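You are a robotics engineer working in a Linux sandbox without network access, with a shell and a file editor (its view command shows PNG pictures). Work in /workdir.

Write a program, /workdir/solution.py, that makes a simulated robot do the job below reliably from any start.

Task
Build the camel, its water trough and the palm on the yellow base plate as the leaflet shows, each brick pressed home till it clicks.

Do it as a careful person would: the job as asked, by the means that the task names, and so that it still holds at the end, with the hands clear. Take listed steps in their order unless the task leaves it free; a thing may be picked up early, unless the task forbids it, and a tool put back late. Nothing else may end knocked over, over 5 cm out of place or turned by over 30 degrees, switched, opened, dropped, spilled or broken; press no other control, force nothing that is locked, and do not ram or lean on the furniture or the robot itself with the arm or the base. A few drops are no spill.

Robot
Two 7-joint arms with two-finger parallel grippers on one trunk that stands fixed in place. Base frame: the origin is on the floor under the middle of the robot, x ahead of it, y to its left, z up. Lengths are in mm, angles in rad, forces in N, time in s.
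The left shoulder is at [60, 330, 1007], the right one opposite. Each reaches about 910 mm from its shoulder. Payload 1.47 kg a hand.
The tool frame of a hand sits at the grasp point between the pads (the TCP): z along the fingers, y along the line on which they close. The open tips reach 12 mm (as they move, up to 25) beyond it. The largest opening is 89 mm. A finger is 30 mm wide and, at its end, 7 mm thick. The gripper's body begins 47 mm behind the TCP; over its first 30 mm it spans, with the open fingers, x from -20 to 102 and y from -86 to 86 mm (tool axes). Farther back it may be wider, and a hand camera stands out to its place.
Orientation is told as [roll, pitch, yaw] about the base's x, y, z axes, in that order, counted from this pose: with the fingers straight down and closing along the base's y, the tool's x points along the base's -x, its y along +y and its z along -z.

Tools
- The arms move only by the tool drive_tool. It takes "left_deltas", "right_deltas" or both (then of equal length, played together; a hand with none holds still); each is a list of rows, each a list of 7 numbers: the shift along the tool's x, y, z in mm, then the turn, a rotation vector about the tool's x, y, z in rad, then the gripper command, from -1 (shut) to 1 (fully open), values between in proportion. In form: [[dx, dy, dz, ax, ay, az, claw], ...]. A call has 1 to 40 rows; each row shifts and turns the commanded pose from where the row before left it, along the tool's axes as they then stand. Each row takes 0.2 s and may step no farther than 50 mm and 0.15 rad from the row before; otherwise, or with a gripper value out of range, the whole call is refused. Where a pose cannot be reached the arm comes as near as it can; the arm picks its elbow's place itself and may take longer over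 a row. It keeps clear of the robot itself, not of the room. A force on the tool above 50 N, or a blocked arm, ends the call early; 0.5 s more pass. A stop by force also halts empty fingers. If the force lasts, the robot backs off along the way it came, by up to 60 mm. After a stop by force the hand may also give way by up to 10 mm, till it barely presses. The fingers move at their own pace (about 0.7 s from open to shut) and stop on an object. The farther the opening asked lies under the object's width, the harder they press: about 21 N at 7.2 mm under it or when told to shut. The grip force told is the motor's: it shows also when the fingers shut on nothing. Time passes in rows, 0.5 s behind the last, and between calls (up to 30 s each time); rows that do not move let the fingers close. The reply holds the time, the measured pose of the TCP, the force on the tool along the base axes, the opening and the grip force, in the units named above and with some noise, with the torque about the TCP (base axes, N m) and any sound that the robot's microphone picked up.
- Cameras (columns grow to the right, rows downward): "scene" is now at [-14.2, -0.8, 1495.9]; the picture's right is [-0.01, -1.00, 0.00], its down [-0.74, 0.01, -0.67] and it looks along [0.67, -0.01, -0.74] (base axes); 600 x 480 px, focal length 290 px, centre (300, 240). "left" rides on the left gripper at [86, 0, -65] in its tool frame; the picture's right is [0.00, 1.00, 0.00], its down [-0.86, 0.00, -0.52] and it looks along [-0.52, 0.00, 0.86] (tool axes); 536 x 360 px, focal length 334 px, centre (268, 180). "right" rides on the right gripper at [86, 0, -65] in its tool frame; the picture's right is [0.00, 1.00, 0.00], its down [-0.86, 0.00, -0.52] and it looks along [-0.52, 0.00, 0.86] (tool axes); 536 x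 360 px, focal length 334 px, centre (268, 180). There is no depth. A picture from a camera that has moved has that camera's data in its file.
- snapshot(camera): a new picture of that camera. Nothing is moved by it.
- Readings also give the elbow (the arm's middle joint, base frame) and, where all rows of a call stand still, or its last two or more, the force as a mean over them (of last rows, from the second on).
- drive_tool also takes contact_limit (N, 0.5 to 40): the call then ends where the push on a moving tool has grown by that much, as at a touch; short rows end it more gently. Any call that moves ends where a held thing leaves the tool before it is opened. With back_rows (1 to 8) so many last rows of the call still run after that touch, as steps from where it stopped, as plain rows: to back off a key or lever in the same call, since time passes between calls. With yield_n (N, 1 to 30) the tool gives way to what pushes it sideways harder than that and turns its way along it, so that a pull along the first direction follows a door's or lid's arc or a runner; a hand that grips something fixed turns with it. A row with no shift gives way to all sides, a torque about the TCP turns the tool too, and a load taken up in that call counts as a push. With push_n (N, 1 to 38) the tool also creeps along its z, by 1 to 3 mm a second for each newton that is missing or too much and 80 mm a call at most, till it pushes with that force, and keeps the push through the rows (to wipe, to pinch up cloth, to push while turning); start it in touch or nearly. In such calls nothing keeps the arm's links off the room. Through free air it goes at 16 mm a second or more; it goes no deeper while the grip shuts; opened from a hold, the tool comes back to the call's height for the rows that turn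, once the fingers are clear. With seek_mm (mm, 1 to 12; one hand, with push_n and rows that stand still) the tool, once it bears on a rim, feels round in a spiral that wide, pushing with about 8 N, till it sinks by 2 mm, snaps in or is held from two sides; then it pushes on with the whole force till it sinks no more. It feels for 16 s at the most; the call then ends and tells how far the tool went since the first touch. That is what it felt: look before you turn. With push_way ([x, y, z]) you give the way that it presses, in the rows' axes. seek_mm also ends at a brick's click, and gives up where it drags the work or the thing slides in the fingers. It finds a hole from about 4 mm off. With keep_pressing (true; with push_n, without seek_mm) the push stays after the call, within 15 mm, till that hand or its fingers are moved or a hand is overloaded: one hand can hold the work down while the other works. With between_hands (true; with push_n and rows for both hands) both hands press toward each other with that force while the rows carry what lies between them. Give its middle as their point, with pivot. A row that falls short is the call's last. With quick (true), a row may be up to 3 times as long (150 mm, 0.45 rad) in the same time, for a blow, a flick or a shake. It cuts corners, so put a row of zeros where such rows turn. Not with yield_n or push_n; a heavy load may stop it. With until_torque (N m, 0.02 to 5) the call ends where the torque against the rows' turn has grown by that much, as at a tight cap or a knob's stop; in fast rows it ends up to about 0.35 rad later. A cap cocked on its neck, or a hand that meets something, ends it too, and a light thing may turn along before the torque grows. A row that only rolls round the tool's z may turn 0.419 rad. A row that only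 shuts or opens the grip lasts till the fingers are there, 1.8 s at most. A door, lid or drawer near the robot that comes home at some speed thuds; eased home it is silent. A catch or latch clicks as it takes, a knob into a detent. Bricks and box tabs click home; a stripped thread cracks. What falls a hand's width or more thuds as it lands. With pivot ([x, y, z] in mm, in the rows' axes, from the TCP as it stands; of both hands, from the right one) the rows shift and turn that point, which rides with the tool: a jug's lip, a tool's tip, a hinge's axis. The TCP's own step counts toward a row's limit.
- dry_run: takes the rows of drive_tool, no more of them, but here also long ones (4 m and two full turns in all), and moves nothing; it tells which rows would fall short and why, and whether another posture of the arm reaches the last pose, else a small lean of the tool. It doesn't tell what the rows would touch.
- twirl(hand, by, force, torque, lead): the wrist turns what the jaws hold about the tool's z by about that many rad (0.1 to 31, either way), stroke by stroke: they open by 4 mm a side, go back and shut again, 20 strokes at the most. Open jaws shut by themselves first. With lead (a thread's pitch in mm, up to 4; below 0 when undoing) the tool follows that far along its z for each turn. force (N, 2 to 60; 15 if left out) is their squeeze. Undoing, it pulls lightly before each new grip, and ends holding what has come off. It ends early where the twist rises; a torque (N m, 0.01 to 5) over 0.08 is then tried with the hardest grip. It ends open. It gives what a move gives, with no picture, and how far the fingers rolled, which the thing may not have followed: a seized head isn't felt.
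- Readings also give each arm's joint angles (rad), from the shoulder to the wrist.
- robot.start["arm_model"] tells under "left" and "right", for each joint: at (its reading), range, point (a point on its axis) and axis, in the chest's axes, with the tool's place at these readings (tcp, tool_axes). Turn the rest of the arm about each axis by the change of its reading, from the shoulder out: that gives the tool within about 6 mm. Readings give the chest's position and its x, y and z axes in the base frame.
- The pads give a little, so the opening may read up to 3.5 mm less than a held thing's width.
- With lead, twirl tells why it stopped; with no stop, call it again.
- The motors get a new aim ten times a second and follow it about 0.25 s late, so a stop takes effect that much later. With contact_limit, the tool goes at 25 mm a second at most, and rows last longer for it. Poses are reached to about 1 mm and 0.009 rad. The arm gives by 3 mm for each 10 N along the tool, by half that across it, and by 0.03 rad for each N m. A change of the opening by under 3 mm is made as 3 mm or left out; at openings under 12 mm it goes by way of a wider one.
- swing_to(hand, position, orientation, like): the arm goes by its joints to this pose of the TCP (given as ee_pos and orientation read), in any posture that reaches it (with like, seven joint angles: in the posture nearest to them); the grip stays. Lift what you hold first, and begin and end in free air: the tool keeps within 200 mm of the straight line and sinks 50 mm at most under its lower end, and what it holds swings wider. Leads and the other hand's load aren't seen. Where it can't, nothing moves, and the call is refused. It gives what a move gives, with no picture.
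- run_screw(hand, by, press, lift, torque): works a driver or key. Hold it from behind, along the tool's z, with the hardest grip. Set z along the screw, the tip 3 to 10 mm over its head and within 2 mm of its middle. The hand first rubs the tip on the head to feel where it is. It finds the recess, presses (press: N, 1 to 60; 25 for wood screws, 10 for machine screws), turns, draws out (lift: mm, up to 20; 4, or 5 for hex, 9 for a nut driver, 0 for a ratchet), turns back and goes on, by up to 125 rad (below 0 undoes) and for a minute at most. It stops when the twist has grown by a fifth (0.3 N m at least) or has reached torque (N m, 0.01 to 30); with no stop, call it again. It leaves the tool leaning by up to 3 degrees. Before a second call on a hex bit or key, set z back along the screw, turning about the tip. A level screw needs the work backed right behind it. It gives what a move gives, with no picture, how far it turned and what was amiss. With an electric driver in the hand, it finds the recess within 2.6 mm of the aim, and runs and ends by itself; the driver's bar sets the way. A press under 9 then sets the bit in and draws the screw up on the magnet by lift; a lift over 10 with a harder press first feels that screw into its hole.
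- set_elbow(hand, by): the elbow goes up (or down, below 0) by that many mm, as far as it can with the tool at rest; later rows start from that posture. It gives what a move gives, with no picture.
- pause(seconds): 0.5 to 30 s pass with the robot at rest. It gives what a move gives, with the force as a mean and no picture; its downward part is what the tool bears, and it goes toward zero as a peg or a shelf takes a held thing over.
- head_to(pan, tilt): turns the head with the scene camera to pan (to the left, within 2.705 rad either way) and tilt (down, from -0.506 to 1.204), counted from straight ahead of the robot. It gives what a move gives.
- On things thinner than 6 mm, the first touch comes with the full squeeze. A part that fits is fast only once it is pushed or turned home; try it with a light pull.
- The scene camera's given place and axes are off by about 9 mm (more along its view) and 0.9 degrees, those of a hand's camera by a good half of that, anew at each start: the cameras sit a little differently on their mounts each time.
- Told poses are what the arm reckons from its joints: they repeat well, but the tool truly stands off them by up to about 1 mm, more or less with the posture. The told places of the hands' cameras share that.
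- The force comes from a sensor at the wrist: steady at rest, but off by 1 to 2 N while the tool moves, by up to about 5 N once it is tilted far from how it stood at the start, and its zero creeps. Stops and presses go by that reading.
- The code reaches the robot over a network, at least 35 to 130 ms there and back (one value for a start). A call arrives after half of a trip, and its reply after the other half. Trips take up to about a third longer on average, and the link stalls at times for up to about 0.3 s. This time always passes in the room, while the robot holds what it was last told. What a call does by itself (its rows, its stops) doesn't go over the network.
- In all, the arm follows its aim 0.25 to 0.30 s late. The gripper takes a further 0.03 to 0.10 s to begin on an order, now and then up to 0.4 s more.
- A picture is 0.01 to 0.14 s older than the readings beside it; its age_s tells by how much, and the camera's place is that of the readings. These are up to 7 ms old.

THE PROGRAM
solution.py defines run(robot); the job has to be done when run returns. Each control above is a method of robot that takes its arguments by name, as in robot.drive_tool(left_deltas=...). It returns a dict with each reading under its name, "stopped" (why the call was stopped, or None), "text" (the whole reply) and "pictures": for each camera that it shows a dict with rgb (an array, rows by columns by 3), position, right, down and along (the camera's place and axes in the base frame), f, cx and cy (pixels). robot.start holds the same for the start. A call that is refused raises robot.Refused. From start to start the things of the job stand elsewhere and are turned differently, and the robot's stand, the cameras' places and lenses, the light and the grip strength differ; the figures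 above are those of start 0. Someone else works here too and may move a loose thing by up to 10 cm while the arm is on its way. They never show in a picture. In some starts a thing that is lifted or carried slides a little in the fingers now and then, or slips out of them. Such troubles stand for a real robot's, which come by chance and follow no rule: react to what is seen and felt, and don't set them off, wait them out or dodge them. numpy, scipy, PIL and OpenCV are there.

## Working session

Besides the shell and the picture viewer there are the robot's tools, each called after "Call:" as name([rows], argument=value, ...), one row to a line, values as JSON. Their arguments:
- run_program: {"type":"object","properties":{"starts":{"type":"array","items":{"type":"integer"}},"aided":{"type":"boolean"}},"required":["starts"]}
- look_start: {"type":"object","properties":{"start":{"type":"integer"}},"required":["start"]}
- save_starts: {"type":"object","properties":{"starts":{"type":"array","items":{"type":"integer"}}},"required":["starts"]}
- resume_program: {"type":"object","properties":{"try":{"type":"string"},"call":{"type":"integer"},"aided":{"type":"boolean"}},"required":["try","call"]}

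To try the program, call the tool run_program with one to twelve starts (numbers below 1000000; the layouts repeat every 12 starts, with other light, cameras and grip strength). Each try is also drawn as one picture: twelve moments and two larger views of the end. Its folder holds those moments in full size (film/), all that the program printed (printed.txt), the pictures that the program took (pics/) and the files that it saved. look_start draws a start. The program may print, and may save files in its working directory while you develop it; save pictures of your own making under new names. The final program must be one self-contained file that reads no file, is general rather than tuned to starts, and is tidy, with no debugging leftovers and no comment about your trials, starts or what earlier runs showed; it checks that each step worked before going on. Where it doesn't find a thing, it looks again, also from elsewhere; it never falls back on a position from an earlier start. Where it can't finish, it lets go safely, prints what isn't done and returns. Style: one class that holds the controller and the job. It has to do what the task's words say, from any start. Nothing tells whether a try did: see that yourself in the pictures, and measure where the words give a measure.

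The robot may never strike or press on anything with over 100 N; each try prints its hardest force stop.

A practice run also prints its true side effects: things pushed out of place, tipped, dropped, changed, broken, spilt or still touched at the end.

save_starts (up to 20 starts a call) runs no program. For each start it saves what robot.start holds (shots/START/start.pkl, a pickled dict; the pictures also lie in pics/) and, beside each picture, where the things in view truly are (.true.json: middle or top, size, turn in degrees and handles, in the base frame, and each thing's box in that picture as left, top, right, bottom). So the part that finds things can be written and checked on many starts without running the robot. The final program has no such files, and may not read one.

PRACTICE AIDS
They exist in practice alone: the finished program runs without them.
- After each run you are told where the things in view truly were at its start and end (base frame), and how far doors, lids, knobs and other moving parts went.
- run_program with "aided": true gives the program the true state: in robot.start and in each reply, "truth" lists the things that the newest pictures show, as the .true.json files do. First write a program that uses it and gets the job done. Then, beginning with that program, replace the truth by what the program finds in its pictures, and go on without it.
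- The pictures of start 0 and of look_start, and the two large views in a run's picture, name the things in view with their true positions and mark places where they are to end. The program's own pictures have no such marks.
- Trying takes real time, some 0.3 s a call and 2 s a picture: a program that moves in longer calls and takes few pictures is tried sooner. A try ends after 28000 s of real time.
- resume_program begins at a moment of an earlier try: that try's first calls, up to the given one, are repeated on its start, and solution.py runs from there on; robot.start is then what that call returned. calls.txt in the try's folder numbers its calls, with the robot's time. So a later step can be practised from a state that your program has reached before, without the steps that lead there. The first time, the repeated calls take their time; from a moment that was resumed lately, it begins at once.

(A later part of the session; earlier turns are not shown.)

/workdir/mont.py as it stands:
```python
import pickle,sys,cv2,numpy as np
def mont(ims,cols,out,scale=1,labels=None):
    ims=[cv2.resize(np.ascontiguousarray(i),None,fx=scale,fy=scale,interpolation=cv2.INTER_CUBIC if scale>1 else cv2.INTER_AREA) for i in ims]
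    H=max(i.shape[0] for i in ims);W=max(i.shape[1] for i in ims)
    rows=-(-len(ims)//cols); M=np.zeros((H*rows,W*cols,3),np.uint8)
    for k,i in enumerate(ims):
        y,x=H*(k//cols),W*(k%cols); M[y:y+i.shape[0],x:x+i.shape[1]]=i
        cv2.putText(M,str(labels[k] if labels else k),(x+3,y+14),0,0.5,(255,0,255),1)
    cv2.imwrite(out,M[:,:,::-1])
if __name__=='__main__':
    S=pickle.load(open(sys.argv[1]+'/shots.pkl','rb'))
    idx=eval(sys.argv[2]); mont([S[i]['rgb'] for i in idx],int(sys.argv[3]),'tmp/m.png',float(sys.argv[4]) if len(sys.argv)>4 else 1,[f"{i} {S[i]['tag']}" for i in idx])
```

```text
  calfit [ 681.94   22.1   731.57   -0.07   -0.06 -120.73] (np.float64(0.7964294133674877), 1970)
cal [ 0.892  1.969 -8.744  0.002  0.002  0.002  0.651  0.473 -0.001] 0.17754942051169517
plate [ 682.35   25.44  740.      0.      0.   -120.8 ] {'name': 'yellow base plate', 'centre': [682.0, 25.0, 745.0], 'size': [224.0, 64.0, 11.0], 'yaw': -121.0, 'tilt': 0, 'foot_top_z': [740.0, 751.0]}
err 0.50 left t 78.5 [450.0, 540.4, 980.3] [0.007, 0.0, -1.567] F [-0.6, -0.1, -0.2] w 88.8 q [0.913, -0.403, -1.26, 2.096, -0.412, 1.199, 1.407]  [[5.061, -1.745]]

start 7: the program ran to its end; ended at 77 s after 34 calls; force stops 0; side effects: none; picture: runs/008_start7/film.png
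truly, at the start (base frame, mm): yellow base plate middle [712.0, 13.0, 745.0], turned -88.0 degrees; brown two-by-two brick middle [589.0, -147.0, 752.0], turned 102.0 degrees; brown two-by-two brick middle [764.0, -337.0, 752.0], turned -86.0 degrees; blue two-by-two brick middle [601.0, -92.0, 752.0], turned -99.0 degrees; orange two-by-two brick middle [694.0, 190.0, 752.0], turned -65.0 degrees; orange two-by-two brick middle [712.0, -141.0, 752.0], turned 101.0 degrees; orange two-by-eight brick middle [641.0, 308.0, 752.0], turned -86.0 degrees; orange two-by-two sloped brick middle [649.0, -181.0, 752.0], turned -100.0 degrees; red two-by-two brick middle [558.0, 328.0, 752.0], turned 89.0 degrees; orange two-by-two sloped brick middle [564.0, 245.0, 752.0], turned 56.0 degrees; orange two-by-two brick middle [642.0, -244.0, 752.0], turned -64.0 degrees; white two-by-two brick middle [630.0, -418.0, 752.0], turned -96.0 degrees; orange two-by-two brick middle [690.0, 441.0, 752.0], turned -100.0 degrees; orange two-by-three sloped brick middle [567.0, -394.0, 752.0], turned -95.0 degrees; brown two-by-two brick middle [772.0, 279.0, 752.0], turned 111.0 degrees; brown two-by-two brick middle [629.0, -331.0, 752.0], turned -51.0 degrees
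truly, at the end (base frame, mm): yellow base plate middle [712.0, 13.0, 745.0], turned -88.0 degrees; brown two-by-two brick middle [589.0, -147.0, 752.0], turned 102.0 degrees; brown two-by-two brick middle [764.0, -337.0, 752.0], turned -86.0 degrees; blue two-by-two brick middle [601.0, -92.0, 752.0], turned -99.0 degrees; orange two-by-two brick middle [694.0, 190.0, 752.0], turned -65.0 degrees; orange two-by-two brick middle [712.0, -141.0, 752.0], turned 101.0 degrees; orange two-by-eight brick middle [641.0, 308.0, 752.0], turned -86.0 degrees; orange two-by-two sloped brick middle [649.0, -181.0, 752.0], turned -100.0 degrees; red two-by-two brick middle [558.0, 328.0, 752.0], turned 89.0 degrees; orange two-by-two sloped brick middle [564.0, 245.0, 752.0], turned 56.0 degrees; orange two-by-two brick middle [642.0, -244.0, 752.0], turned -64.0 degrees; white two-by-two brick middle [630.0, -418.0, 752.0], turned -96.0 degrees; orange two-by-two brick middle [690.0, 441.0, 752.0], turned -100.0 degrees; orange two-by-three sloped brick middle [567.0, -394.0, 752.0], turned -95.0 degrees; brown two-by-two brick middle [772.0, 279.0, 752.0], turned 111.0 degrees; brown two-by-two brick middle [629.0, -331.0, 752.0], turned -51.0 degrees
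 -5.76]]
  calfit [713.82  16.33 731.45   0.16   0.3  -87.97] (np.float64(0.8350207690084054), 1986)
cal [ 0.363  2.545 -9.367  0.007  0.002  0.001  0.082 -0.108 -0.   ] 0.10516734071438351
plate [711.89  12.91 740.     0.     0.   -88.01] {'name': 'yellow base plate', 'centre': [712.0, 13.0, 745.0], 'size': [224.0, 64.0, 11.0], 'yaw': -88.0, 'tilt': 0, 'foot_top_z': [740.0, 751.0]}
err 2.87 right t 47.0 [451.5, -542.0, 978.6] [-0.003, 0.0, 1.571] F [-0.1, -0.1, 0.1] w 88.9 q [0.119, -0.108, -0.593, 2.108, -0.066, 1.121, 1.126]  [[1.92, -4.887]]
err 1.24 left t 49.2 [679.0, 433.3, 974.8] [-0.002, -0.002, -1.571] F [0.2, -0.1, 0.0] w 88.9 q [-0.07, 0.567, -0.141, 1.243, 0.08, 1.34, 1.361]  [[4.712, -1.92]]
err 0.91 left t 51.4 [659.5, 213.7, 974.3] [0.0, 0.007, -1.572] F [0.4, -0.1, 0.1] w 88.9 q [0.246, 0.492, -0.072, 1.356, 0.028, 1.295, 1.745]  [[5.061, -1.396]]
err 0.79 left t 59.5 [559.8, 20.7, 975.3] [-0.004, -0.215, -0.001] F [0.4, 0.0, -0.2] w 88.9 q [0.04, 0.311, 0.63, 1.738, -0.363, 1.0, -2.339]  [[1.047, -5.585]]
err 0.74 left t 61.5 [662.1, 37.4, 834.5] [0.004, 0.002, 0.333] F [0.4, -0.2, 0.3] w 88.9 q [0.171, 0.892, 0.463, 1.178, -0.389, 1.159, -2.169]  [[1.047, -5.76]]
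  calfit [714.32  12.04 739.13   0.33   0.16 -88.16] (np.float64(0.8333736239083301), 1850)
err 0.39 left t 65.1 [662.1, 37.0, 834.8] [0.0, 0.002, 1.9] F [0.1, -0.2, -0.3] w 88.9 q [0.332, 0.843, 0.19, 1.197, -0.155, 1.114, -0.712]  [[2.618, -4.189]]
  calfit [713.14  15.63 738.43  -0.31   0.44 -88.02] (np.float64(0.8234797502112321), 1202)
err 0.47 left t 68.7 [662.1, 37.3, 835.0] [0.004, -0.005, -2.808] F [0.0, -0.3, -0.3] w 88.9 q [0.506, 0.84, -0.089, 1.192, 0.08, 1.115, 0.745]  [[4.189, -2.618]]
  calfit [709.91  14.43 738.75  -0.25  -0.22 -88.1 ] (np.float64(0.8510951775383493), 1535)
err 0.77 left t 72.5 [661.7, 36.9, 834.8] [0.003, 0.002, -1.234] F [0.4, -0.3, -0.3] w 88.9 q [0.682, 0.867, -0.368, 1.194, 0.304, 1.133, 2.213]  [[5.76, -1.047]]
  calfit [711.44  11.09 739.46   0.11  -0.34 -88.11] (np.float64(0.817935320792529), 1983)
cal [ 1.97   0.398 -1.758  0.008 -0.001 -0.001 -0.39   0.329 -0.001] 0.13828605232019917
plate [712.21  13.32 740.     0.     0.   -88.08] {'name': 'yellow base plate', 'centre': [712.0, 13.0, 745.0], 'size': [224.0, 64.0, 11.0], 'yaw': -88.0, 'tilt': 0, 'foot_top_z': [740.0, 751.0]}
err 1.12 left t 76.8 [450.2, 539.9, 981.1] [0.005, 0.0, -1.568] F [0.2, -0.2, -0.1] w 88.9 q [0.37, -0.148, -0.826, 2.11, -0.117, 1.129, 1.175]  [[4.887, -1.92]]

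start 8: the program ran to its end; ended at 71 s after 34 calls; force stops 0; side effects: none; picture: runs/008_start8/film.png
truly, at the start (base frame, mm): yellow base plate middle [689.0, 1.0, 745.0], turned -97.0 degrees; brown two-by-two brick middle [559.0, -128.0, 752.0], turned 68.0 degrees; brown two-by-two brick middle [705.0, -320.0, 752.0], turned -117.0 degrees; blue two-by-two brick middle [561.0, -202.0, 752.0], turned -71.0 degrees; orange two-by-two brick middle [783.0, 135.0, 752.0], turned -72.0 degrees; orange two-by-two brick middle [764.0, -200.0, 752.0], turned 95.0 degrees; orange two-by-eight brick middle [638.0, 255.0, 752.0], turned -92.0 degrees; orange two-by-two sloped brick middle [830.0, -192.0, 752.0], turned -92.0 degrees; red two-by-two brick middle [569.0, 336.0, 752.0], turned 64.0 degrees; orange two-by-two sloped brick middle [570.0, 217.0, 752.0], turned 83.0 degrees; orange two-by-two brick middle [654.0, -221.0, 752.0], turned -113.0 degrees; white two-by-two brick middle [615.0, -394.0, 752.0], turned -92.0 degrees; orange two-by-two brick middle [665.0, 452.0, 752.0], turned -78.0 degrees; orange two-by-three sloped brick middle [549.0, -441.0, 752.0], turned -83.0 degrees; brown two-by-two brick middle [738.0, 250.0, 752.0], turned 57.0 degrees; brown two-by-two brick middle [597.0, -342.0, 752.0], turned -76.0 degrees
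truly, at the end (base frame, mm): yellow base plate middle [689.0, 1.0, 745.0], turned -97.0 degrees; brown two-by-two brick middle [559.0, -128.0, 752.0], turned 68.0 degrees; brown two-by-two brick middle [705.0, -320.0, 752.0], turned -117.0 degrees; blue two-by-two brick middle [561.0, -202.0, 752.0], turned -71.0 degrees; orange two-by-two brick middle [783.0, 135.0, 752.0], turned -72.0 degrees; orange two-by-two brick middle [764.0, -200.0, 752.0], turned 95.0 degrees; orange two-by-eight brick middle [638.0, 255.0, 752.0], turned -92.0 degrees; orange two-by-two sloped brick middle [830.0, -192.0, 752.0], turned -92.0 degrees; red two-by-two brick middle [569.0, 336.0, 752.0], turned 64.0 degrees; orange two-by-two sloped brick middle [570.0, 217.0, 752.0], turned 83.0 degrees; orange two-by-two brick middle [654.0, -221.0, 752.0], turned -113.0 degrees; white two-by-two brick middle [615.0, -394.0, 752.0], turned -92.0 degrees; orange two-by-two brick middle [665.0, 452.0, 752.0], turned -78.0 degrees; orange two-by-three sloped brick middle [549.0, -441.0, 752.0], turned -83.0 degrees; brown two-by-two brick middle [738.0, 250.0, 752.0], turned 57.0 degrees; brown two-by-two brick middle [597.0, -342.0, 752.0], turned -76.0 degrees
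3, -5.76]]
  calfit [692.65  -3.85 746.45   6.36  -0.17 -98.13] (np.float64(0.4510281376265931), 1934)
cal [ 3.974  0.696  2.751  0.011 -0.007 -0.017  2.057  2.98  -0.001] 2.9032695078571007
plate [691.71  -1.4  740.     0.     0.   -97.05] {'name': 'yellow base plate', 'centre': [689.0, 1.0, 745.0], 'size': [224.0, 64.0, 11.0], 'yaw': -97.0, 'tilt': 0, 'foot_top_z': [740.0, 751.0]}
err 0.76 right t 41.4 [450.0, -540.7, 979.7] [-0.007, -0.003, 1.576] F [0.1, 0.0, 0.2] w 88.8 q [-0.016, -0.11, -0.464, 2.114, -0.049, 1.122, 1.108]  [[1.92, -4.189]]
err 0.78 left t 43.5 [679.6, 434.6, 974.7] [0.0, 0.003, -1.571] F [0.4, 0.1, 0.3] w 88.8 q [0.03, 0.579, -0.29, 1.243, 0.159, 1.34, 1.318]  [[4.712, -1.92]]
err 0.73 left t 45.6 [659.5, 213.8, 975.5] [0.002, 0.003, -1.571] F [0.1, -0.1, 0.1] w 88.8 q [0.384, 0.501, -0.262, 1.358, 0.124, 1.299, 1.689]  [[5.061, -1.571]]
err 0.59 left t 53.7 [560.5, 20.3, 975.1] [-0.003, -0.206, 0.002] F [0.3, -0.1, 0.0] w 88.8 q [0.192, 0.291, 0.454, 1.73, -0.291, 0.995, -2.382]  [[0.698, -5.585]]
err 0.45 left t 55.6 [643.2, 24.2, 834.6] [0.003, -0.004, 0.295] F [0.1, -0.2, 0.2] w 88.8 q [0.253, 0.817, 0.349, 1.276, -0.29, 1.096, -2.213]  [[1.047, -5.76]]
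  calfit [695.64   2.43 740.75   0.24   0.09 -97.3 ] (np.float64(0.5262017799251353), 1927)
err 0.46 left t 59.3 [643.3, 23.8, 835.0] [0.005, 0.002, 1.88] F [-0.1, 0.0, 0.1] w 88.8 q [0.454, 0.789, 0.042, 1.276, -0.028, 1.079, -0.764]  [[2.618, -4.189]]
  calfit [686.05  -8.11 740.52  -0.19  -0.28 -97.22] (np.float64(0.7962917968097666), 1187)
err 0.50 left t 63.4 [643.2, 24.5, 834.7] [0.0, 0.003, -2.841] F [0.2, -0.1, -0.1] w 88.8 q [0.639, 0.796, -0.232, 1.285, 0.187, 1.079, 0.686]  [[4.189, -2.618]]
  calfit [698.71  -2.08 741.33   0.38  -0.26 -97.27] (np.float64(0.8495719443659903), 1349)
err 0.70 left t 67.1 [643.5, 23.7, 834.8] [0.002, -0.002, -1.269] F [0.0, 0.0, 0.1] w 88.8 q [0.822, 0.857, -0.524, 1.269, 0.431, 1.126, 2.136]  [[5.76, -1.047]]
  calfit [690.52  -5.35 741.07   0.17   0.2  -97.28] (np.float64(0.7291502080690275), 1993)
cal [ 0.353 -0.174  1.112 -0.002 -0.017  0.019  3.037  0.675 -0.029] 2.784828929326998
plate [692.    -4.5  740.     0.     0.   -98.71] {'name': 'yellow base plate', 'centre': [689.0, 1.0, 745.0], 'size': [224.0, 64.0, 11.0], 'yaw': -97.0, 'tilt': 0, 'foot_top_z': [740.0, 751.0]}
err 1.30 left t 71.3 [450.1, 540.5, 981.2] [0.002, 0.002, -1.571] F [0.1, -0.2, 0.1] w 88.8 q [0.613, -0.202, -1.042, 2.105, -0.192, 1.145, 1.23]  [[4.887, -1.92]]

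start 9: the program ran to its end; ended at 76 s after 34 calls; force stops 0; side effects: none; picture: runs/008_start9/film.png
truly, at the start (base frame, mm): yellow base plate middle [688.0, -26.0, 745.0], turned -111.0 degrees; brown two-by-two brick middle [774.0, -199.0, 752.0], turned 93.0 degrees; brown two-by-two brick middle [652.0, -318.0, 752.0], turned -98.0 degrees; blue two-by-two brick middle [571.0, -99.0, 752.0], turned -96.0 degrees; orange two-by-two brick middle [730.0, 147.0, 752.0], turned -66.0 degrees; orange two-by-two brick middle [710.0, -261.0, 752.0], turned 103.0 degrees; orange two-by-eight brick middle [653.0, 307.0, 752.0], turned -91.0 degrees; orange two-by-two sloped brick middle [808.0, -110.0, 752.0], turned -108.0 degrees; red two-by-two brick middle [575.0, 336.0, 752.0], turned 95.0 degrees; orange two-by-two sloped brick middle [551.0, 282.0, 752.0], turned 81.0 degrees; orange two-by-two brick middle [603.0, -187.0, 752.0], turned -125.0 degrees; white two-by-two brick middle [638.0, -374.0, 752.0], turned -92.0 degrees; orange two-by-two brick middle [670.0, 414.0, 752.0], turned -104.0 degrees; orange two-by-three sloped brick middle [701.0, -424.0, 752.0], turned -73.0 degrees; brown two-by-two brick middle [645.0, 195.0, 752.0], turned 120.0 degrees; brown two-by-two brick middle [714.0, -357.0, 752.0], turned -93.0 degrees
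truly, at the end (base frame, mm): yellow base plate middle [688.0, -26.0, 745.0], turned -111.0 degrees; brown two-by-two brick middle [774.0, -199.0, 752.0], turned 93.0 degrees; brown two-by-two brick middle [652.0, -318.0, 752.0], turned -98.0 degrees; blue two-by-two brick middle [571.0, -99.0, 752.0], turned -96.0 degrees; orange two-by-two brick middle [730.0, 147.0, 752.0], turned -66.0 degrees; orange two-by-two brick middle [710.0, -261.0, 752.0], turned 103.0 degrees; orange two-by-eight brick middle [653.0, 307.0, 752.0], turned -91.0 degrees; orange two-by-two sloped brick middle [808.0, -110.0, 752.0], turned -108.0 degrees; red two-by-two brick middle [575.0, 336.0, 752.0], turned 95.0 degrees; orange two-by-two sloped brick middle [551.0, 282.0, 752.0], turned 81.0 degrees; orange two-by-two brick middle [603.0, -187.0, 752.0], turned -125.0 degrees; white two-by-two brick middle [638.0, -374.0, 752.0], turned -92.0 degrees; orange two-by-two brick middle [670.0, 414.0, 752.0], turned -104.0 degrees; orange two-by-three sloped brick middle [701.0, -424.0, 752.0], turned -73.0 degrees; brown two-by-two brick middle [645.0, 195.0, 752.0], turned 120.0 degrees; brown two-by-two brick middle [714.0, -357.0, 752.0], turned -93.0 degrees
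.37    0.05 -111.19] (np.float64(0.8081744043683117), 1893)
cal [ 3.544 -0.178 -2.08   0.001 -0.003 -0.001  1.065  0.267 -0.005] 0.11667731227699918
plate [ 687.87  -27.09  740.      0.      0.   -111.27] {'name': 'yellow base plate', 'centre': [688.0, -26.0, 745.0], 'size': [224.0, 64.0, 11.0], 'yaw': -111.0, 'tilt': 0, 'foot_top_z': [740.0, 751.0]}
err 1.36 right t 46.6 [449.4, -540.2, 978.8] [-0.003, 0.0, 1.568] F [0.1, -0.1, -0.1] w 88.8 q [0.106, -0.119, -0.579, 2.117, -0.07, 1.122, 1.134]  [[1.92, -4.887]]
err 1.53 left t 48.6 [680.2, 434.2, 973.5] [-0.003, 0.005, -1.569] F [0.2, -0.4, -0.6] w 88.8 q [0.136, 0.609, -0.456, 1.234, 0.255, 1.356, 1.271]  [[4.538, -1.92]]
err 1.27 left t 50.6 [660.5, 214.4, 976.1] [0.0, 0.002, -1.569] F [0.0, -0.2, -0.4] w 88.8 q [0.466, 0.52, -0.382, 1.347, 0.192, 1.311, 1.653]  [[4.887, -1.571]]
err 1.58 left t 58.8 [560.5, 20.1, 976.5] [-0.005, -0.211, -0.002] F [0.1, 0.4, -0.3] w 88.8 q [0.284, 0.276, 0.346, 1.735, -0.251, 0.983, -2.41]  [[0.698, -5.585]]
err 1.03 left t 60.7 [639.8, 0.1, 834.0] [-0.002, 0.0, 0.274] F [0.0, 0.1, -0.2] w 88.8 q [0.37, 0.836, 0.232, 1.216, -0.192, 1.108, -2.255]  [[0.873, -5.76]]
  calfit [ 689.66  -33.53  737.8     0.38    0.36 -111.27] (np.float64(0.8249684096617439), 1894)
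err 0.36 left t 64.4 [640.1, 0.4, 835.2] [0.0, -0.002, 1.836] F [0.1, 0.1, -0.5] w 88.8 q [0.538, 0.824, -0.031, 1.215, 0.023, 1.103, -0.801]  [[2.443, -4.189]]
  calfit [ 694.96  -23.67  736.75   -0.33    0.73 -111.24] (np.float64(0.8113288404854041), 1254)
err 0.66 left t 68.2 [639.9, 0.5, 835.5] [0.002, 0.0, -2.873] F [-0.3, 0.0, -0.4] w 88.8 q [0.721, 0.846, -0.325, 1.215, 0.269, 1.119, 0.653]  [[4.014, -2.618]]
  calfit [ 684.95  -18.84  737.32   -0.78   -0.15 -111.31] (np.float64(0.8369684820861777), 1403)
err 1.05 left t 71.9 [640.0, 0.4, 836.0] [0.0, 0.0, -1.302] F [0.0, 0.0, -0.2] w 88.8 q [0.881, 0.915, -0.604, 1.194, 0.51, 1.178, 2.112]  [[5.585, -1.047]]
  calfit [ 680.3   -28.2   737.97   -0.06   -0.4  -111.27] (np.float64(0.8173656363670326), 1989)
cal [ 7.527  3.003 -2.21   0.01   0.001  0.001 -0.796 -0.748 -0.   ] 0.20623714329533196
plate [ 687.46  -26.08  740.      0.      0.   -111.29] {'name': 'yellow base plate', 'centre': [688.0, -26.0, 745.0], 'size': [224.0, 64.0, 11.0], 'yaw': -111.0, 'tilt': 0, 'foot_top_z': [740.0, 751.0]}
err 1.71 left t 76.2 [449.3, 539.3, 981.4] [0.002, 0.002, -1.569] F [-0.2, -0.2, -0.4] w 88.8 q [0.778, -0.284, -1.171, 2.103, -0.286, 1.166, 1.309]  [[5.061, -1.92]]

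start 10: the program ran to its end; ended at 78 s after 34 calls; force stops 0; side effects: none; picture: runs/008_start10/film.png
truly, at the start (base frame, mm): yellow base plate middle [665.0, -3.0, 745.0], turned -91.0 degrees; brown two-by-two brick middle [557.0, -139.0, 752.0], turned 68.0 degrees; brown two-by-two brick middle [683.0, -346.0, 752.0], turned -83.0 degrees; blue two-by-two brick middle [624.0, -219.0, 752.0], turned -89.0 degrees; orange two-by-two brick middle [751.0, 125.0, 752.0], turned -123.0 degrees; orange two-by-two brick middle [710.0, -266.0, 752.0], turned 98.0 degrees; orange two-by-eight brick middle [642.0, 298.0, 752.0], turned -91.0 degrees; orange two-by-two sloped brick middle [746.0, -116.0, 752.0], turned -89.0 degrees; red two-by-two brick middle [550.0, 332.0, 752.0], turned 102.0 degrees; orange two-by-two sloped brick middle [563.0, 230.0, 752.0], turned 59.0 degrees; orange two-by-two brick middle [643.0, -270.0, 752.0], turned -89.0 degrees; white two-by-two brick middle [594.0, -395.0, 752.0], turned -102.0 degrees; orange two-by-two brick middle [782.0, 358.0, 752.0], turned -75.0 degrees; orange two-by-three sloped brick middle [706.0, -406.0, 752.0], turned -103.0 degrees; brown two-by-two brick middle [830.0, 300.0, 752.0], turned 62.0 degrees; brown two-by-two brick middle [576.0, -337.0, 752.0], turned -99.0 degrees
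truly, at the end (base frame, mm): yellow base plate middle [665.0, -3.0, 745.0], turned -91.0 degrees; brown two-by-two brick middle [557.0, -139.0, 752.0], turned 68.0 degrees; brown two-by-two brick middle [683.0, -346.0, 752.0], turned -83.0 degrees; blue two-by-two brick middle [624.0, -219.0, 752.0], turned -89.0 degrees; orange two-by-two brick middle [751.0, 125.0, 752.0], turned -123.0 degrees; orange two-by-two brick middle [710.0, -266.0, 752.0], turned 98.0 degrees; orange two-by-eight brick middle [642.0, 298.0, 752.0], turned -91.0 degrees; orange two-by-two sloped brick middle [746.0, -116.0, 752.0], turned -89.0 degrees; red two-by-two brick middle [550.0, 332.0, 752.0], turned 102.0 degrees; orange two-by-two sloped brick middle [563.0, 230.0, 752.0], turned 59.0 degrees; orange two-by-two brick middle [643.0, -270.0, 752.0], turned -89.0 degrees; white two-by-two brick middle [594.0, -395.0, 752.0], turned -102.0 degrees; orange two-by-two brick middle [782.0, 358.0, 752.0], turned -75.0 degrees; orange two-by-three sloped brick middle [706.0, -406.0, 752.0], turned -103.0 degrees; brown two-by-two brick middle [830.0, 300.0, 752.0], turned 62.0 degrees; brown two-by-two brick middle [576.0, -337.0, 752.0], turned -99.0 degrees
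76]]
  calfit [672.54   2.05 732.99   0.23  -0.25 -91.53] (np.float64(0.805340692965608), 1988)
cal [ 4.512 -2.104 -9.856 -0.001  0.007  0.004 -0.251 -0.041 -0.01 ] 0.14390834355201743
plate [664.96  -2.75 740.     0.     0.   -91.58] {'name': 'yellow base plate', 'centre': [665.0, -3.0, 745.0], 'size': [224.0, 64.0, 11.0], 'yaw': -91.0, 'tilt': 0, 'foot_top_z': [740.0, 751.0]}
err 1.50 right t 47.3 [448.5, -540.1, 980.0] [-0.002, -0.003, 1.567] F [0.0, -0.1, 0.1] w 88.9 q [0.918, -0.415, -1.26, 2.098, -0.419, 1.208, 1.414]  [[1.745, -5.061]]
err 1.29 left t 50.1 [678.9, 434.3, 975.6] [0.0, 0.005, -1.572] F [0.1, -0.6, 0.0] w 88.9 q [-0.12, 0.562, -0.066, 1.248, 0.031, 1.333, 1.386]  [[4.712, -1.745]]
err 0.71 left t 52.2 [660.4, 213.7, 975.5] [0.002, -0.002, -1.573] F [0.1, 0.0, 0.0] w 88.9 q [0.187, 0.492, 0.005, 1.354, 0.0, 1.293, 1.761]  [[5.061, -1.396]]
err 0.22 left t 61.2 [560.0, 19.9, 975.2] [0.001, -0.209, 0.0] F [-0.3, -0.2, -0.3] w 88.9 q [-0.061, 0.349, 0.759, 1.721, -0.429, 1.03, -2.295]  [[1.047, -5.585]]
err 1.40 left t 63.3 [616.8, 22.9, 833.9] [0.003, 0.004, 0.279] F [0.0, -0.5, 0.2] w 88.9 q [0.086, 0.796, 0.593, 1.407, -0.468, 1.087, -2.101]  [[1.047, -5.76]]
  calfit [661.57   0.55 736.98  -0.06   0.36 -90.79] (np.float64(0.7937858062777502), 1958)
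err 0.69 left t 67.0 [616.7, 24.1, 835.6] [0.002, 0.004, 1.859] F [-0.1, 0.0, 0.2] w 88.9 q [0.276, 0.717, 0.307, 1.433, -0.23, 1.026, -0.651]  [[2.618, -4.189]]
  calfit [664.67  -5.78 736.63  -0.62   0.08 -90.7 ] (np.float64(0.7679232942041205), 1190)
err 1.34 left t 70.7 [616.5, 24.3, 833.8] [0.0, 0.001, -2.86] F [0.3, 0.0, -0.3] w 88.9 q [0.492, 0.695, 0.014, 1.44, -0.01, 1.005, 0.791]  [[4.189, -2.618]]
  calfit [670.53  -2.93 737.73  -0.1   -0.41 -90.78] (np.float64(0.7958778385264906), 1400)
err 0.89 left t 74.3 [616.8, 24.3, 835.7] [0.0, -0.002, -1.288] F [0.3, -0.6, -0.2] w 88.9 q [0.707, 0.712, -0.278, 1.435, 0.213, 1.023, 2.236]  [[5.76, -1.047]]
  calfit [667.56   3.27 738.06   0.16  -0.04 -90.78] (np.float64(0.7828341362140839), 1972)
cal [-1.578  5.256 -0.248  0.003 -0.006 -0.004 -1.577  1.09   0.015] 0.17210680820006372
plate [666.1   -1.2  740.     0.     0.   -90.74] {'name': 'yellow base plate', 'centre': [665.0, -3.0, 745.0], 'size': [224.0, 64.0, 11.0], 'yaw': -91.0, 'tilt': 0, 'foot_top_z': [740.0, 751.0]}
err 1.80 left t 78.4 [450.8, 539.8, 981.6] [0.005, 0.002, -1.573] F [-0.1, -0.2, -0.3] w 88.9 q [0.232, -0.129, -0.695, 2.108, -0.091, 1.129, 1.148]  [[4.887, -1.92]]

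start 11: the program ran to its end; ended at 76 s after 34 calls; force stops 0; side effects: none; picture: runs/008_start11/film.png
truly, at the start (base frame, mm): yellow base plate middle [701.0, 30.0, 745.0], turned -53.0 degrees; brown two-by-two brick middle [656.0, -188.0, 752.0], turned 127.0 degrees; brown two-by-two brick middle [667.0, -338.0, 752.0], turned -70.0 degrees; blue two-by-two brick middle [562.0, -101.0, 752.0], turned -65.0 degrees; orange two-by-two brick middle [705.0, 172.0, 752.0], turned -83.0 degrees; orange two-by-two brick middle [819.0, -276.0, 752.0], turned 119.0 degrees; orange two-by-eight brick middle [638.0, 314.0, 752.0], turned -89.0 degrees; orange two-by-two sloped brick middle [772.0, -137.0, 752.0], turned -95.0 degrees; red two-by-two brick middle [545.0, 345.0, 752.0], turned 100.0 degrees; orange two-by-two sloped brick middle [610.0, 184.0, 752.0], turned 121.0 degrees; orange two-by-two brick middle [756.0, -264.0, 752.0], turned -115.0 degrees; white two-by-two brick middle [689.0, -280.0, 752.0], turned -52.0 degrees; orange two-by-two brick middle [710.0, 431.0, 752.0], turned -90.0 degrees; orange two-by-three sloped brick middle [552.0, -392.0, 752.0], turned -91.0 degrees; brown two-by-two brick middle [789.0, 241.0, 752.0], turned 72.0 degrees; brown two-by-two brick middle [554.0, -329.0, 752.0], turned -81.0 degrees
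truly, at the end (base frame, mm): yellow base plate middle [701.0, 30.0, 745.0], turned -53.0 degrees; brown two-by-two brick middle [656.0, -188.0, 752.0], turned 127.0 degrees; brown two-by-two brick middle [667.0, -338.0, 752.0], turned -70.0 degrees; blue two-by-two brick middle [562.0, -101.0, 752.0], turned -65.0 degrees; orange two-by-two brick middle [705.0, 172.0, 752.0], turned -83.0 degrees; orange two-by-two brick middle [819.0, -276.0, 752.0], turned 119.0 degrees; orange two-by-eight brick middle [638.0, 314.0, 752.0], turned -89.0 degrees; orange two-by-two sloped brick middle [772.0, -137.0, 752.0], turned -95.0 degrees; red two-by-two brick middle [545.0, 345.0, 752.0], turned 100.0 degrees; orange two-by-two sloped brick middle [610.0, 184.0, 752.0], turned 121.0 degrees; orange two-by-two brick middle [756.0, -264.0, 752.0], turned -115.0 degrees; white two-by-two brick middle [689.0, -280.0, 752.0], turned -52.0 degrees; orange two-by-two brick middle [710.0, 431.0, 752.0], turned -90.0 degrees; orange two-by-three sloped brick middle [552.0, -392.0, 752.0], turned -91.0 degrees; brown two-by-two brick middle [789.0, 241.0, 752.0], turned 72.0 degrees; brown two-by-two brick middle [554.0, -329.0, 752.0], turned -81.0 degrees
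, -5.76]]
  calfit [701.92  28.49 741.97  -0.13   0.41 -52.93] (np.float64(0.8218439593670408), 1922)
cal [ 0.86  -1.056  2.028 -0.    -0.006 -0.005  1.632 -0.102  0.002] 0.1439419549051301
plate [701.9   28.64 740.     0.     0.   -52.87] {'name': 'yellow base plate', 'centre': [701.0, 30.0, 745.0], 'size': [224.0, 64.0, 11.0], 'yaw': -53.0, 'tilt': 0, 'foot_top_z': [740.0, 751.0]}
err 1.31 right t 47.0 [448.9, -540.7, 979.9] [-0.003, -0.003, 1.569] F [0.3, 0.1, 0.0] w 89.0 q [0.278, -0.134, -0.742, 2.112, -0.096, 1.129, 1.154]  [[1.92, -4.887]]
err 1.44 left t 49.0 [679.9, 432.6, 975.3] [0.0, 0.0, -1.573] F [-0.5, 0.4, -0.3] w 89.0 q [0.223, 0.635, -0.599, 1.23, 0.347, 1.377, 1.222]  [[4.538, -1.92]]
err 0.78 left t 50.9 [659.4, 213.6, 975.3] [0.002, 0.0, -1.573] F [-0.3, 0.0, -0.5] w 89.0 q [0.572, 0.539, -0.532, 1.354, 0.272, 1.318, 1.606]  [[4.887, -1.571]]
err 1.14 left t 59.1 [560.8, 20.8, 974.9] [0.005, -0.213, 0.004] F [0.0, -0.2, 0.1] w 89.0 q [0.44, 0.269, 0.175, 1.735, -0.206, 0.979, -2.435]  [[0.698, -6.109]]
err 1.42 left t 61.0 [651.4, 51.3, 834.0] [0.002, 0.003, 0.337] F [0.6, 0.0, 0.0] w 89.0 q [0.386, 0.773, 0.08, 1.309, -0.061, 1.066, -2.332]  [[0.873, -5.76]]
  calfit [696.78  29.35 746.88   0.43   0.46 -53.63] (np.float64(0.8298972948584685), 1666)
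err 0.94 left t 64.6 [652.5, 51.7, 835.8] [0.002, 0.009, 1.922] F [0.2, 0.8, 0.0] w 89.0 q [0.583, 0.777, -0.213, 1.312, 0.178, 1.066, -0.878]  [[2.443, -4.189]]
  calfit [702.15  25.18 746.5   -0.36   0.37 -53.61] (np.float64(0.8299516584303561), 1296)
err 0.95 left t 68.2 [652.2, 52.3, 834.1] [-0.005, 0.0, -2.794] F [0.3, 0.2, -0.5] w 89.0 q [0.771, 0.838, -0.504, 1.293, 0.408, 1.115, 0.576]  [[4.014, -2.618]]
  calfit [706.4   29.91 747.54  -0.15  -0.39 -53.66] (np.float64(0.8593274111057302), 1454)
err 0.72 left t 71.8 [652.7, 51.9, 835.4] [0.0, -0.002, -1.22] F [0.3, 0.3, -0.4] w 89.0 q [0.915, 0.92, -0.757, 1.279, 0.634, 1.182, 2.044]  [[5.585, -1.047]]
  calfit [701.47  34.39 747.34   0.69  -0.31 -53.64] (np.float64(0.8216903052390955), 1721)
cal [ 0.076  0.786  8.411  0.003 -0.008 -0.005 -0.958  0.477 -0.013] 0.1304348730340903
plate [701.7   29.69 740.     0.     0.   -53.63] {'name': 'yellow base plate', 'centre': [701.0, 30.0, 745.0], 'size': [224.0, 64.0, 11.0], 'yaw': -53.0, 'tilt': 0, 'foot_top_z': [740.0, 751.0]}
err 3.03 left t 75.7 [452.3, 541.4, 981.4] [0.002, 0.005, -1.574] F [-0.1, 0.1, -0.2] w 89.0 q [0.913, -0.374, -1.265, 2.086, -0.387, 1.196, 1.382]  [[5.061, -1.92]]
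```

```bash
cd /workdir
python3 -c "
import pickle,numpy as np
from mont import mont
S=[pickle.load(open(f'runs/008_start{i}/shots.pkl','rb'))[0] for i in range(12)]
mont([S[i][k]['rgb'] for i in (0,4,6,8) for k in (1,2,9)],3,'tmp/m.png',1.1)
mont([S[i][0]['rgb'][100:340,100:500] for i in range(12)],4,'tmp/m2.png',1.15)
"
```

```text
(no output)
```

View /workdir/tmp/m.png

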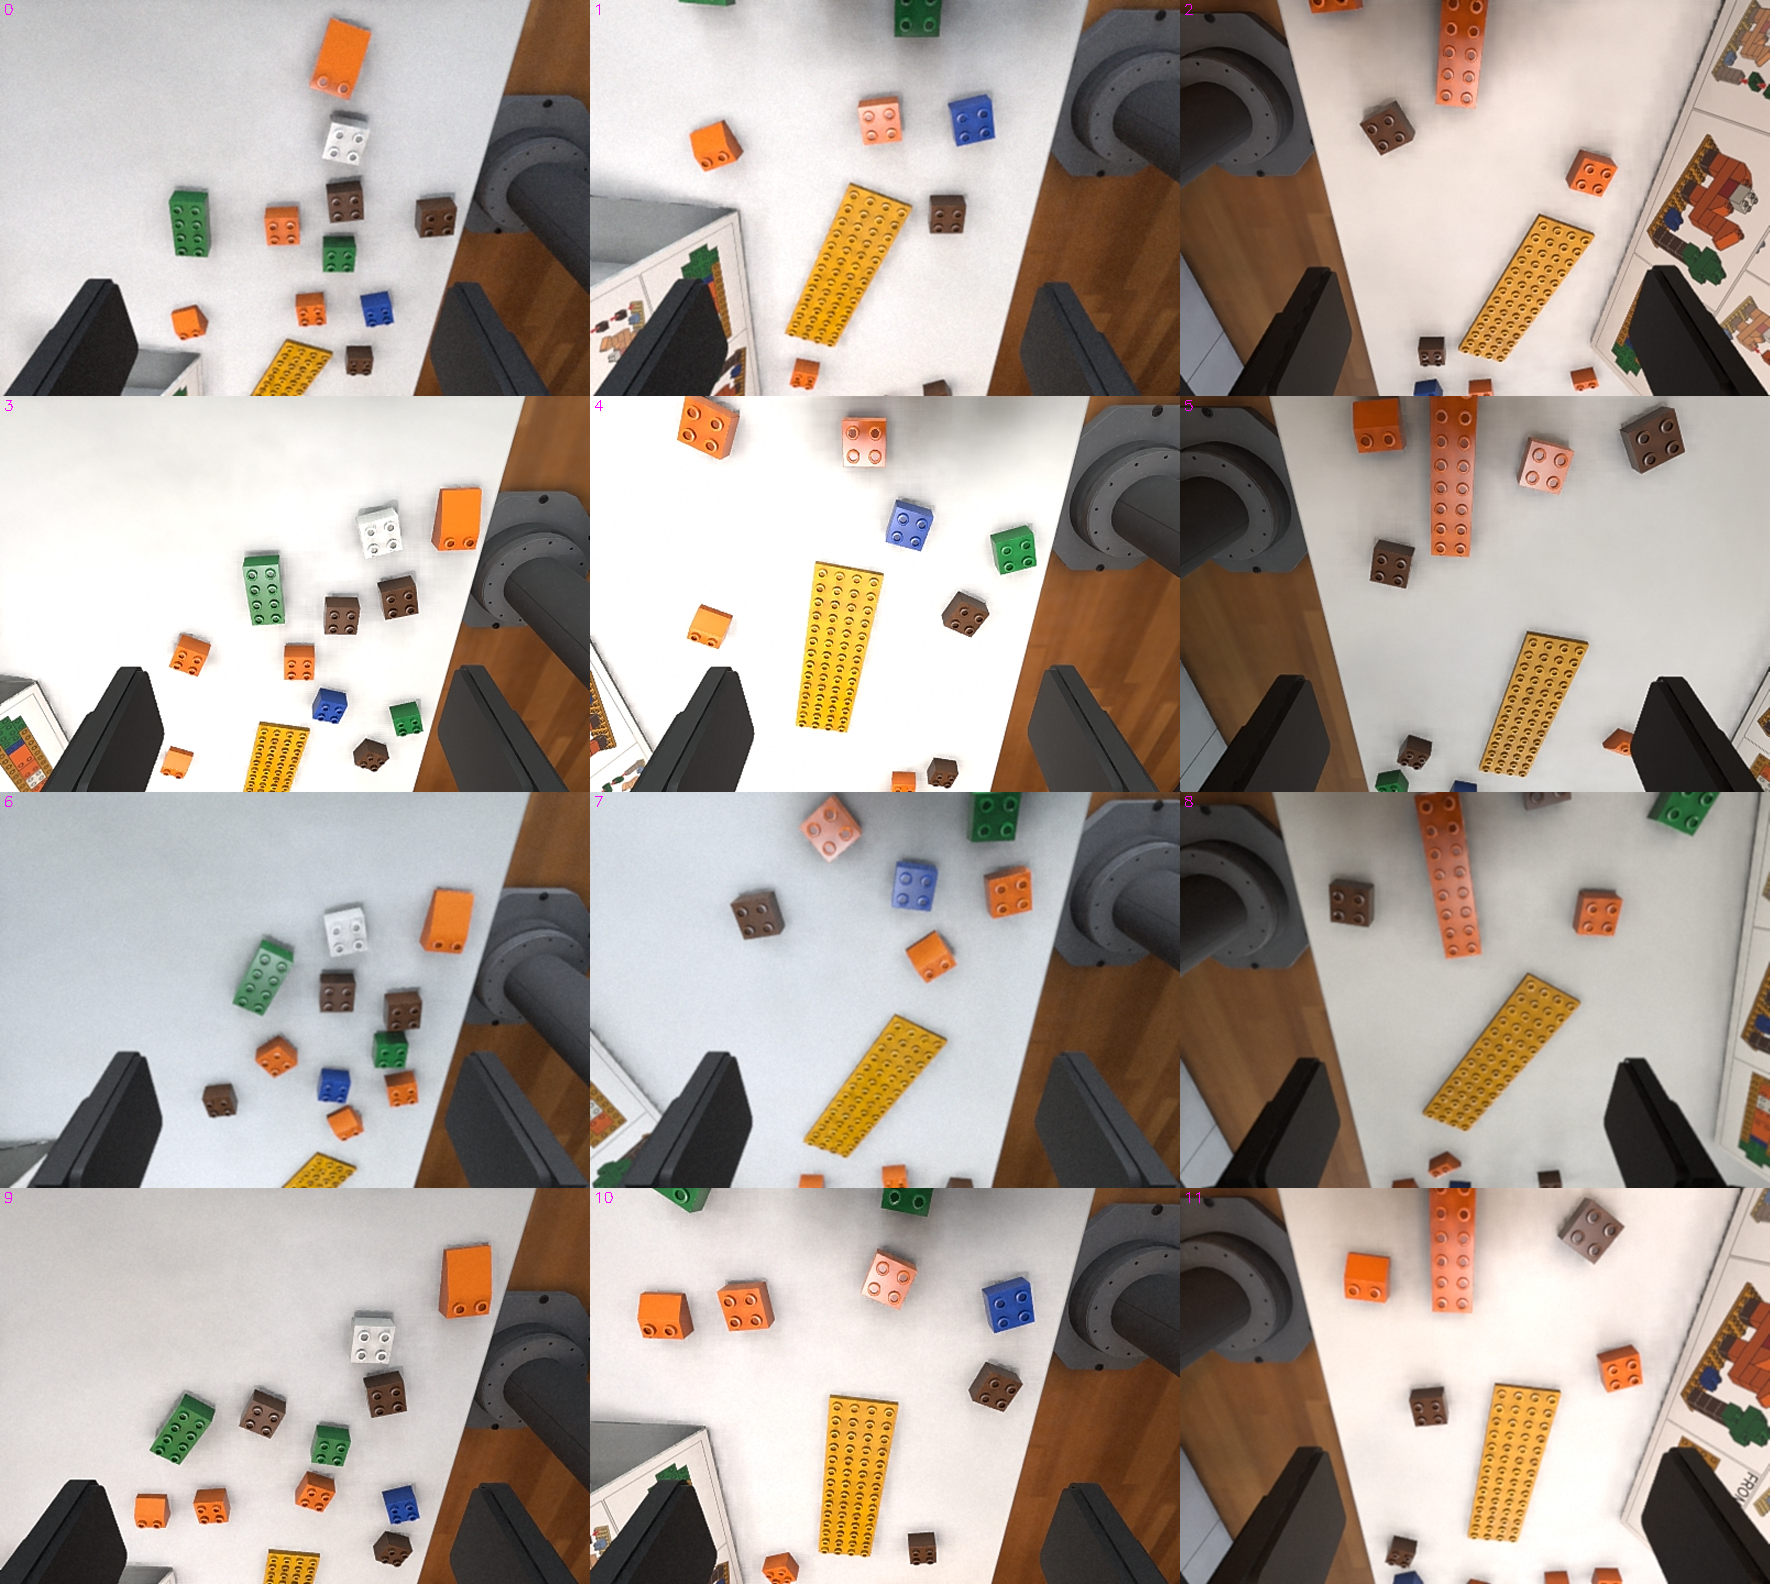

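View /workdir/tmp/m2.png

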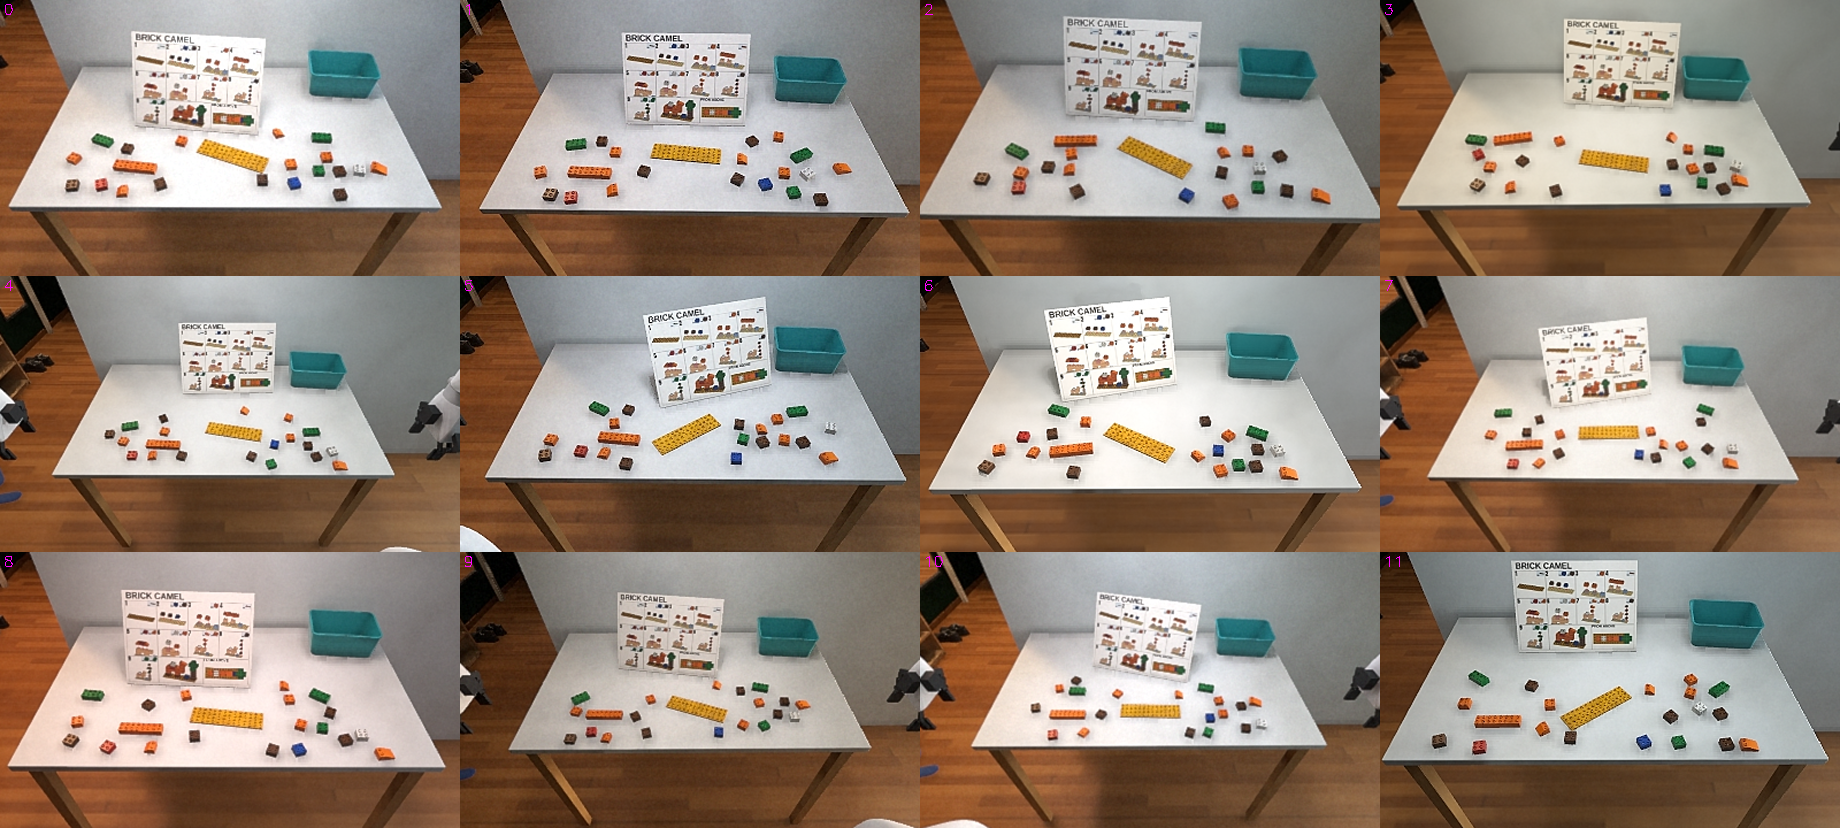

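```bash
cd /workdir && python3 -c "
import pickle,numpy as np
from mont import mont
S=[pickle.load(open(f'runs/008_start{i}/shots.pkl','rb'))[0] for i in range(12)]
mont([S[0][3]['rgb'],S[0][10]['rgb'],S[6][3]['rgb'],S[0][0]['rgb'][110:230,200:350].repeat(3,0).repeat(3,1)],2,'tmp/m.png',1.6)
"
```

```text
(no output)
```

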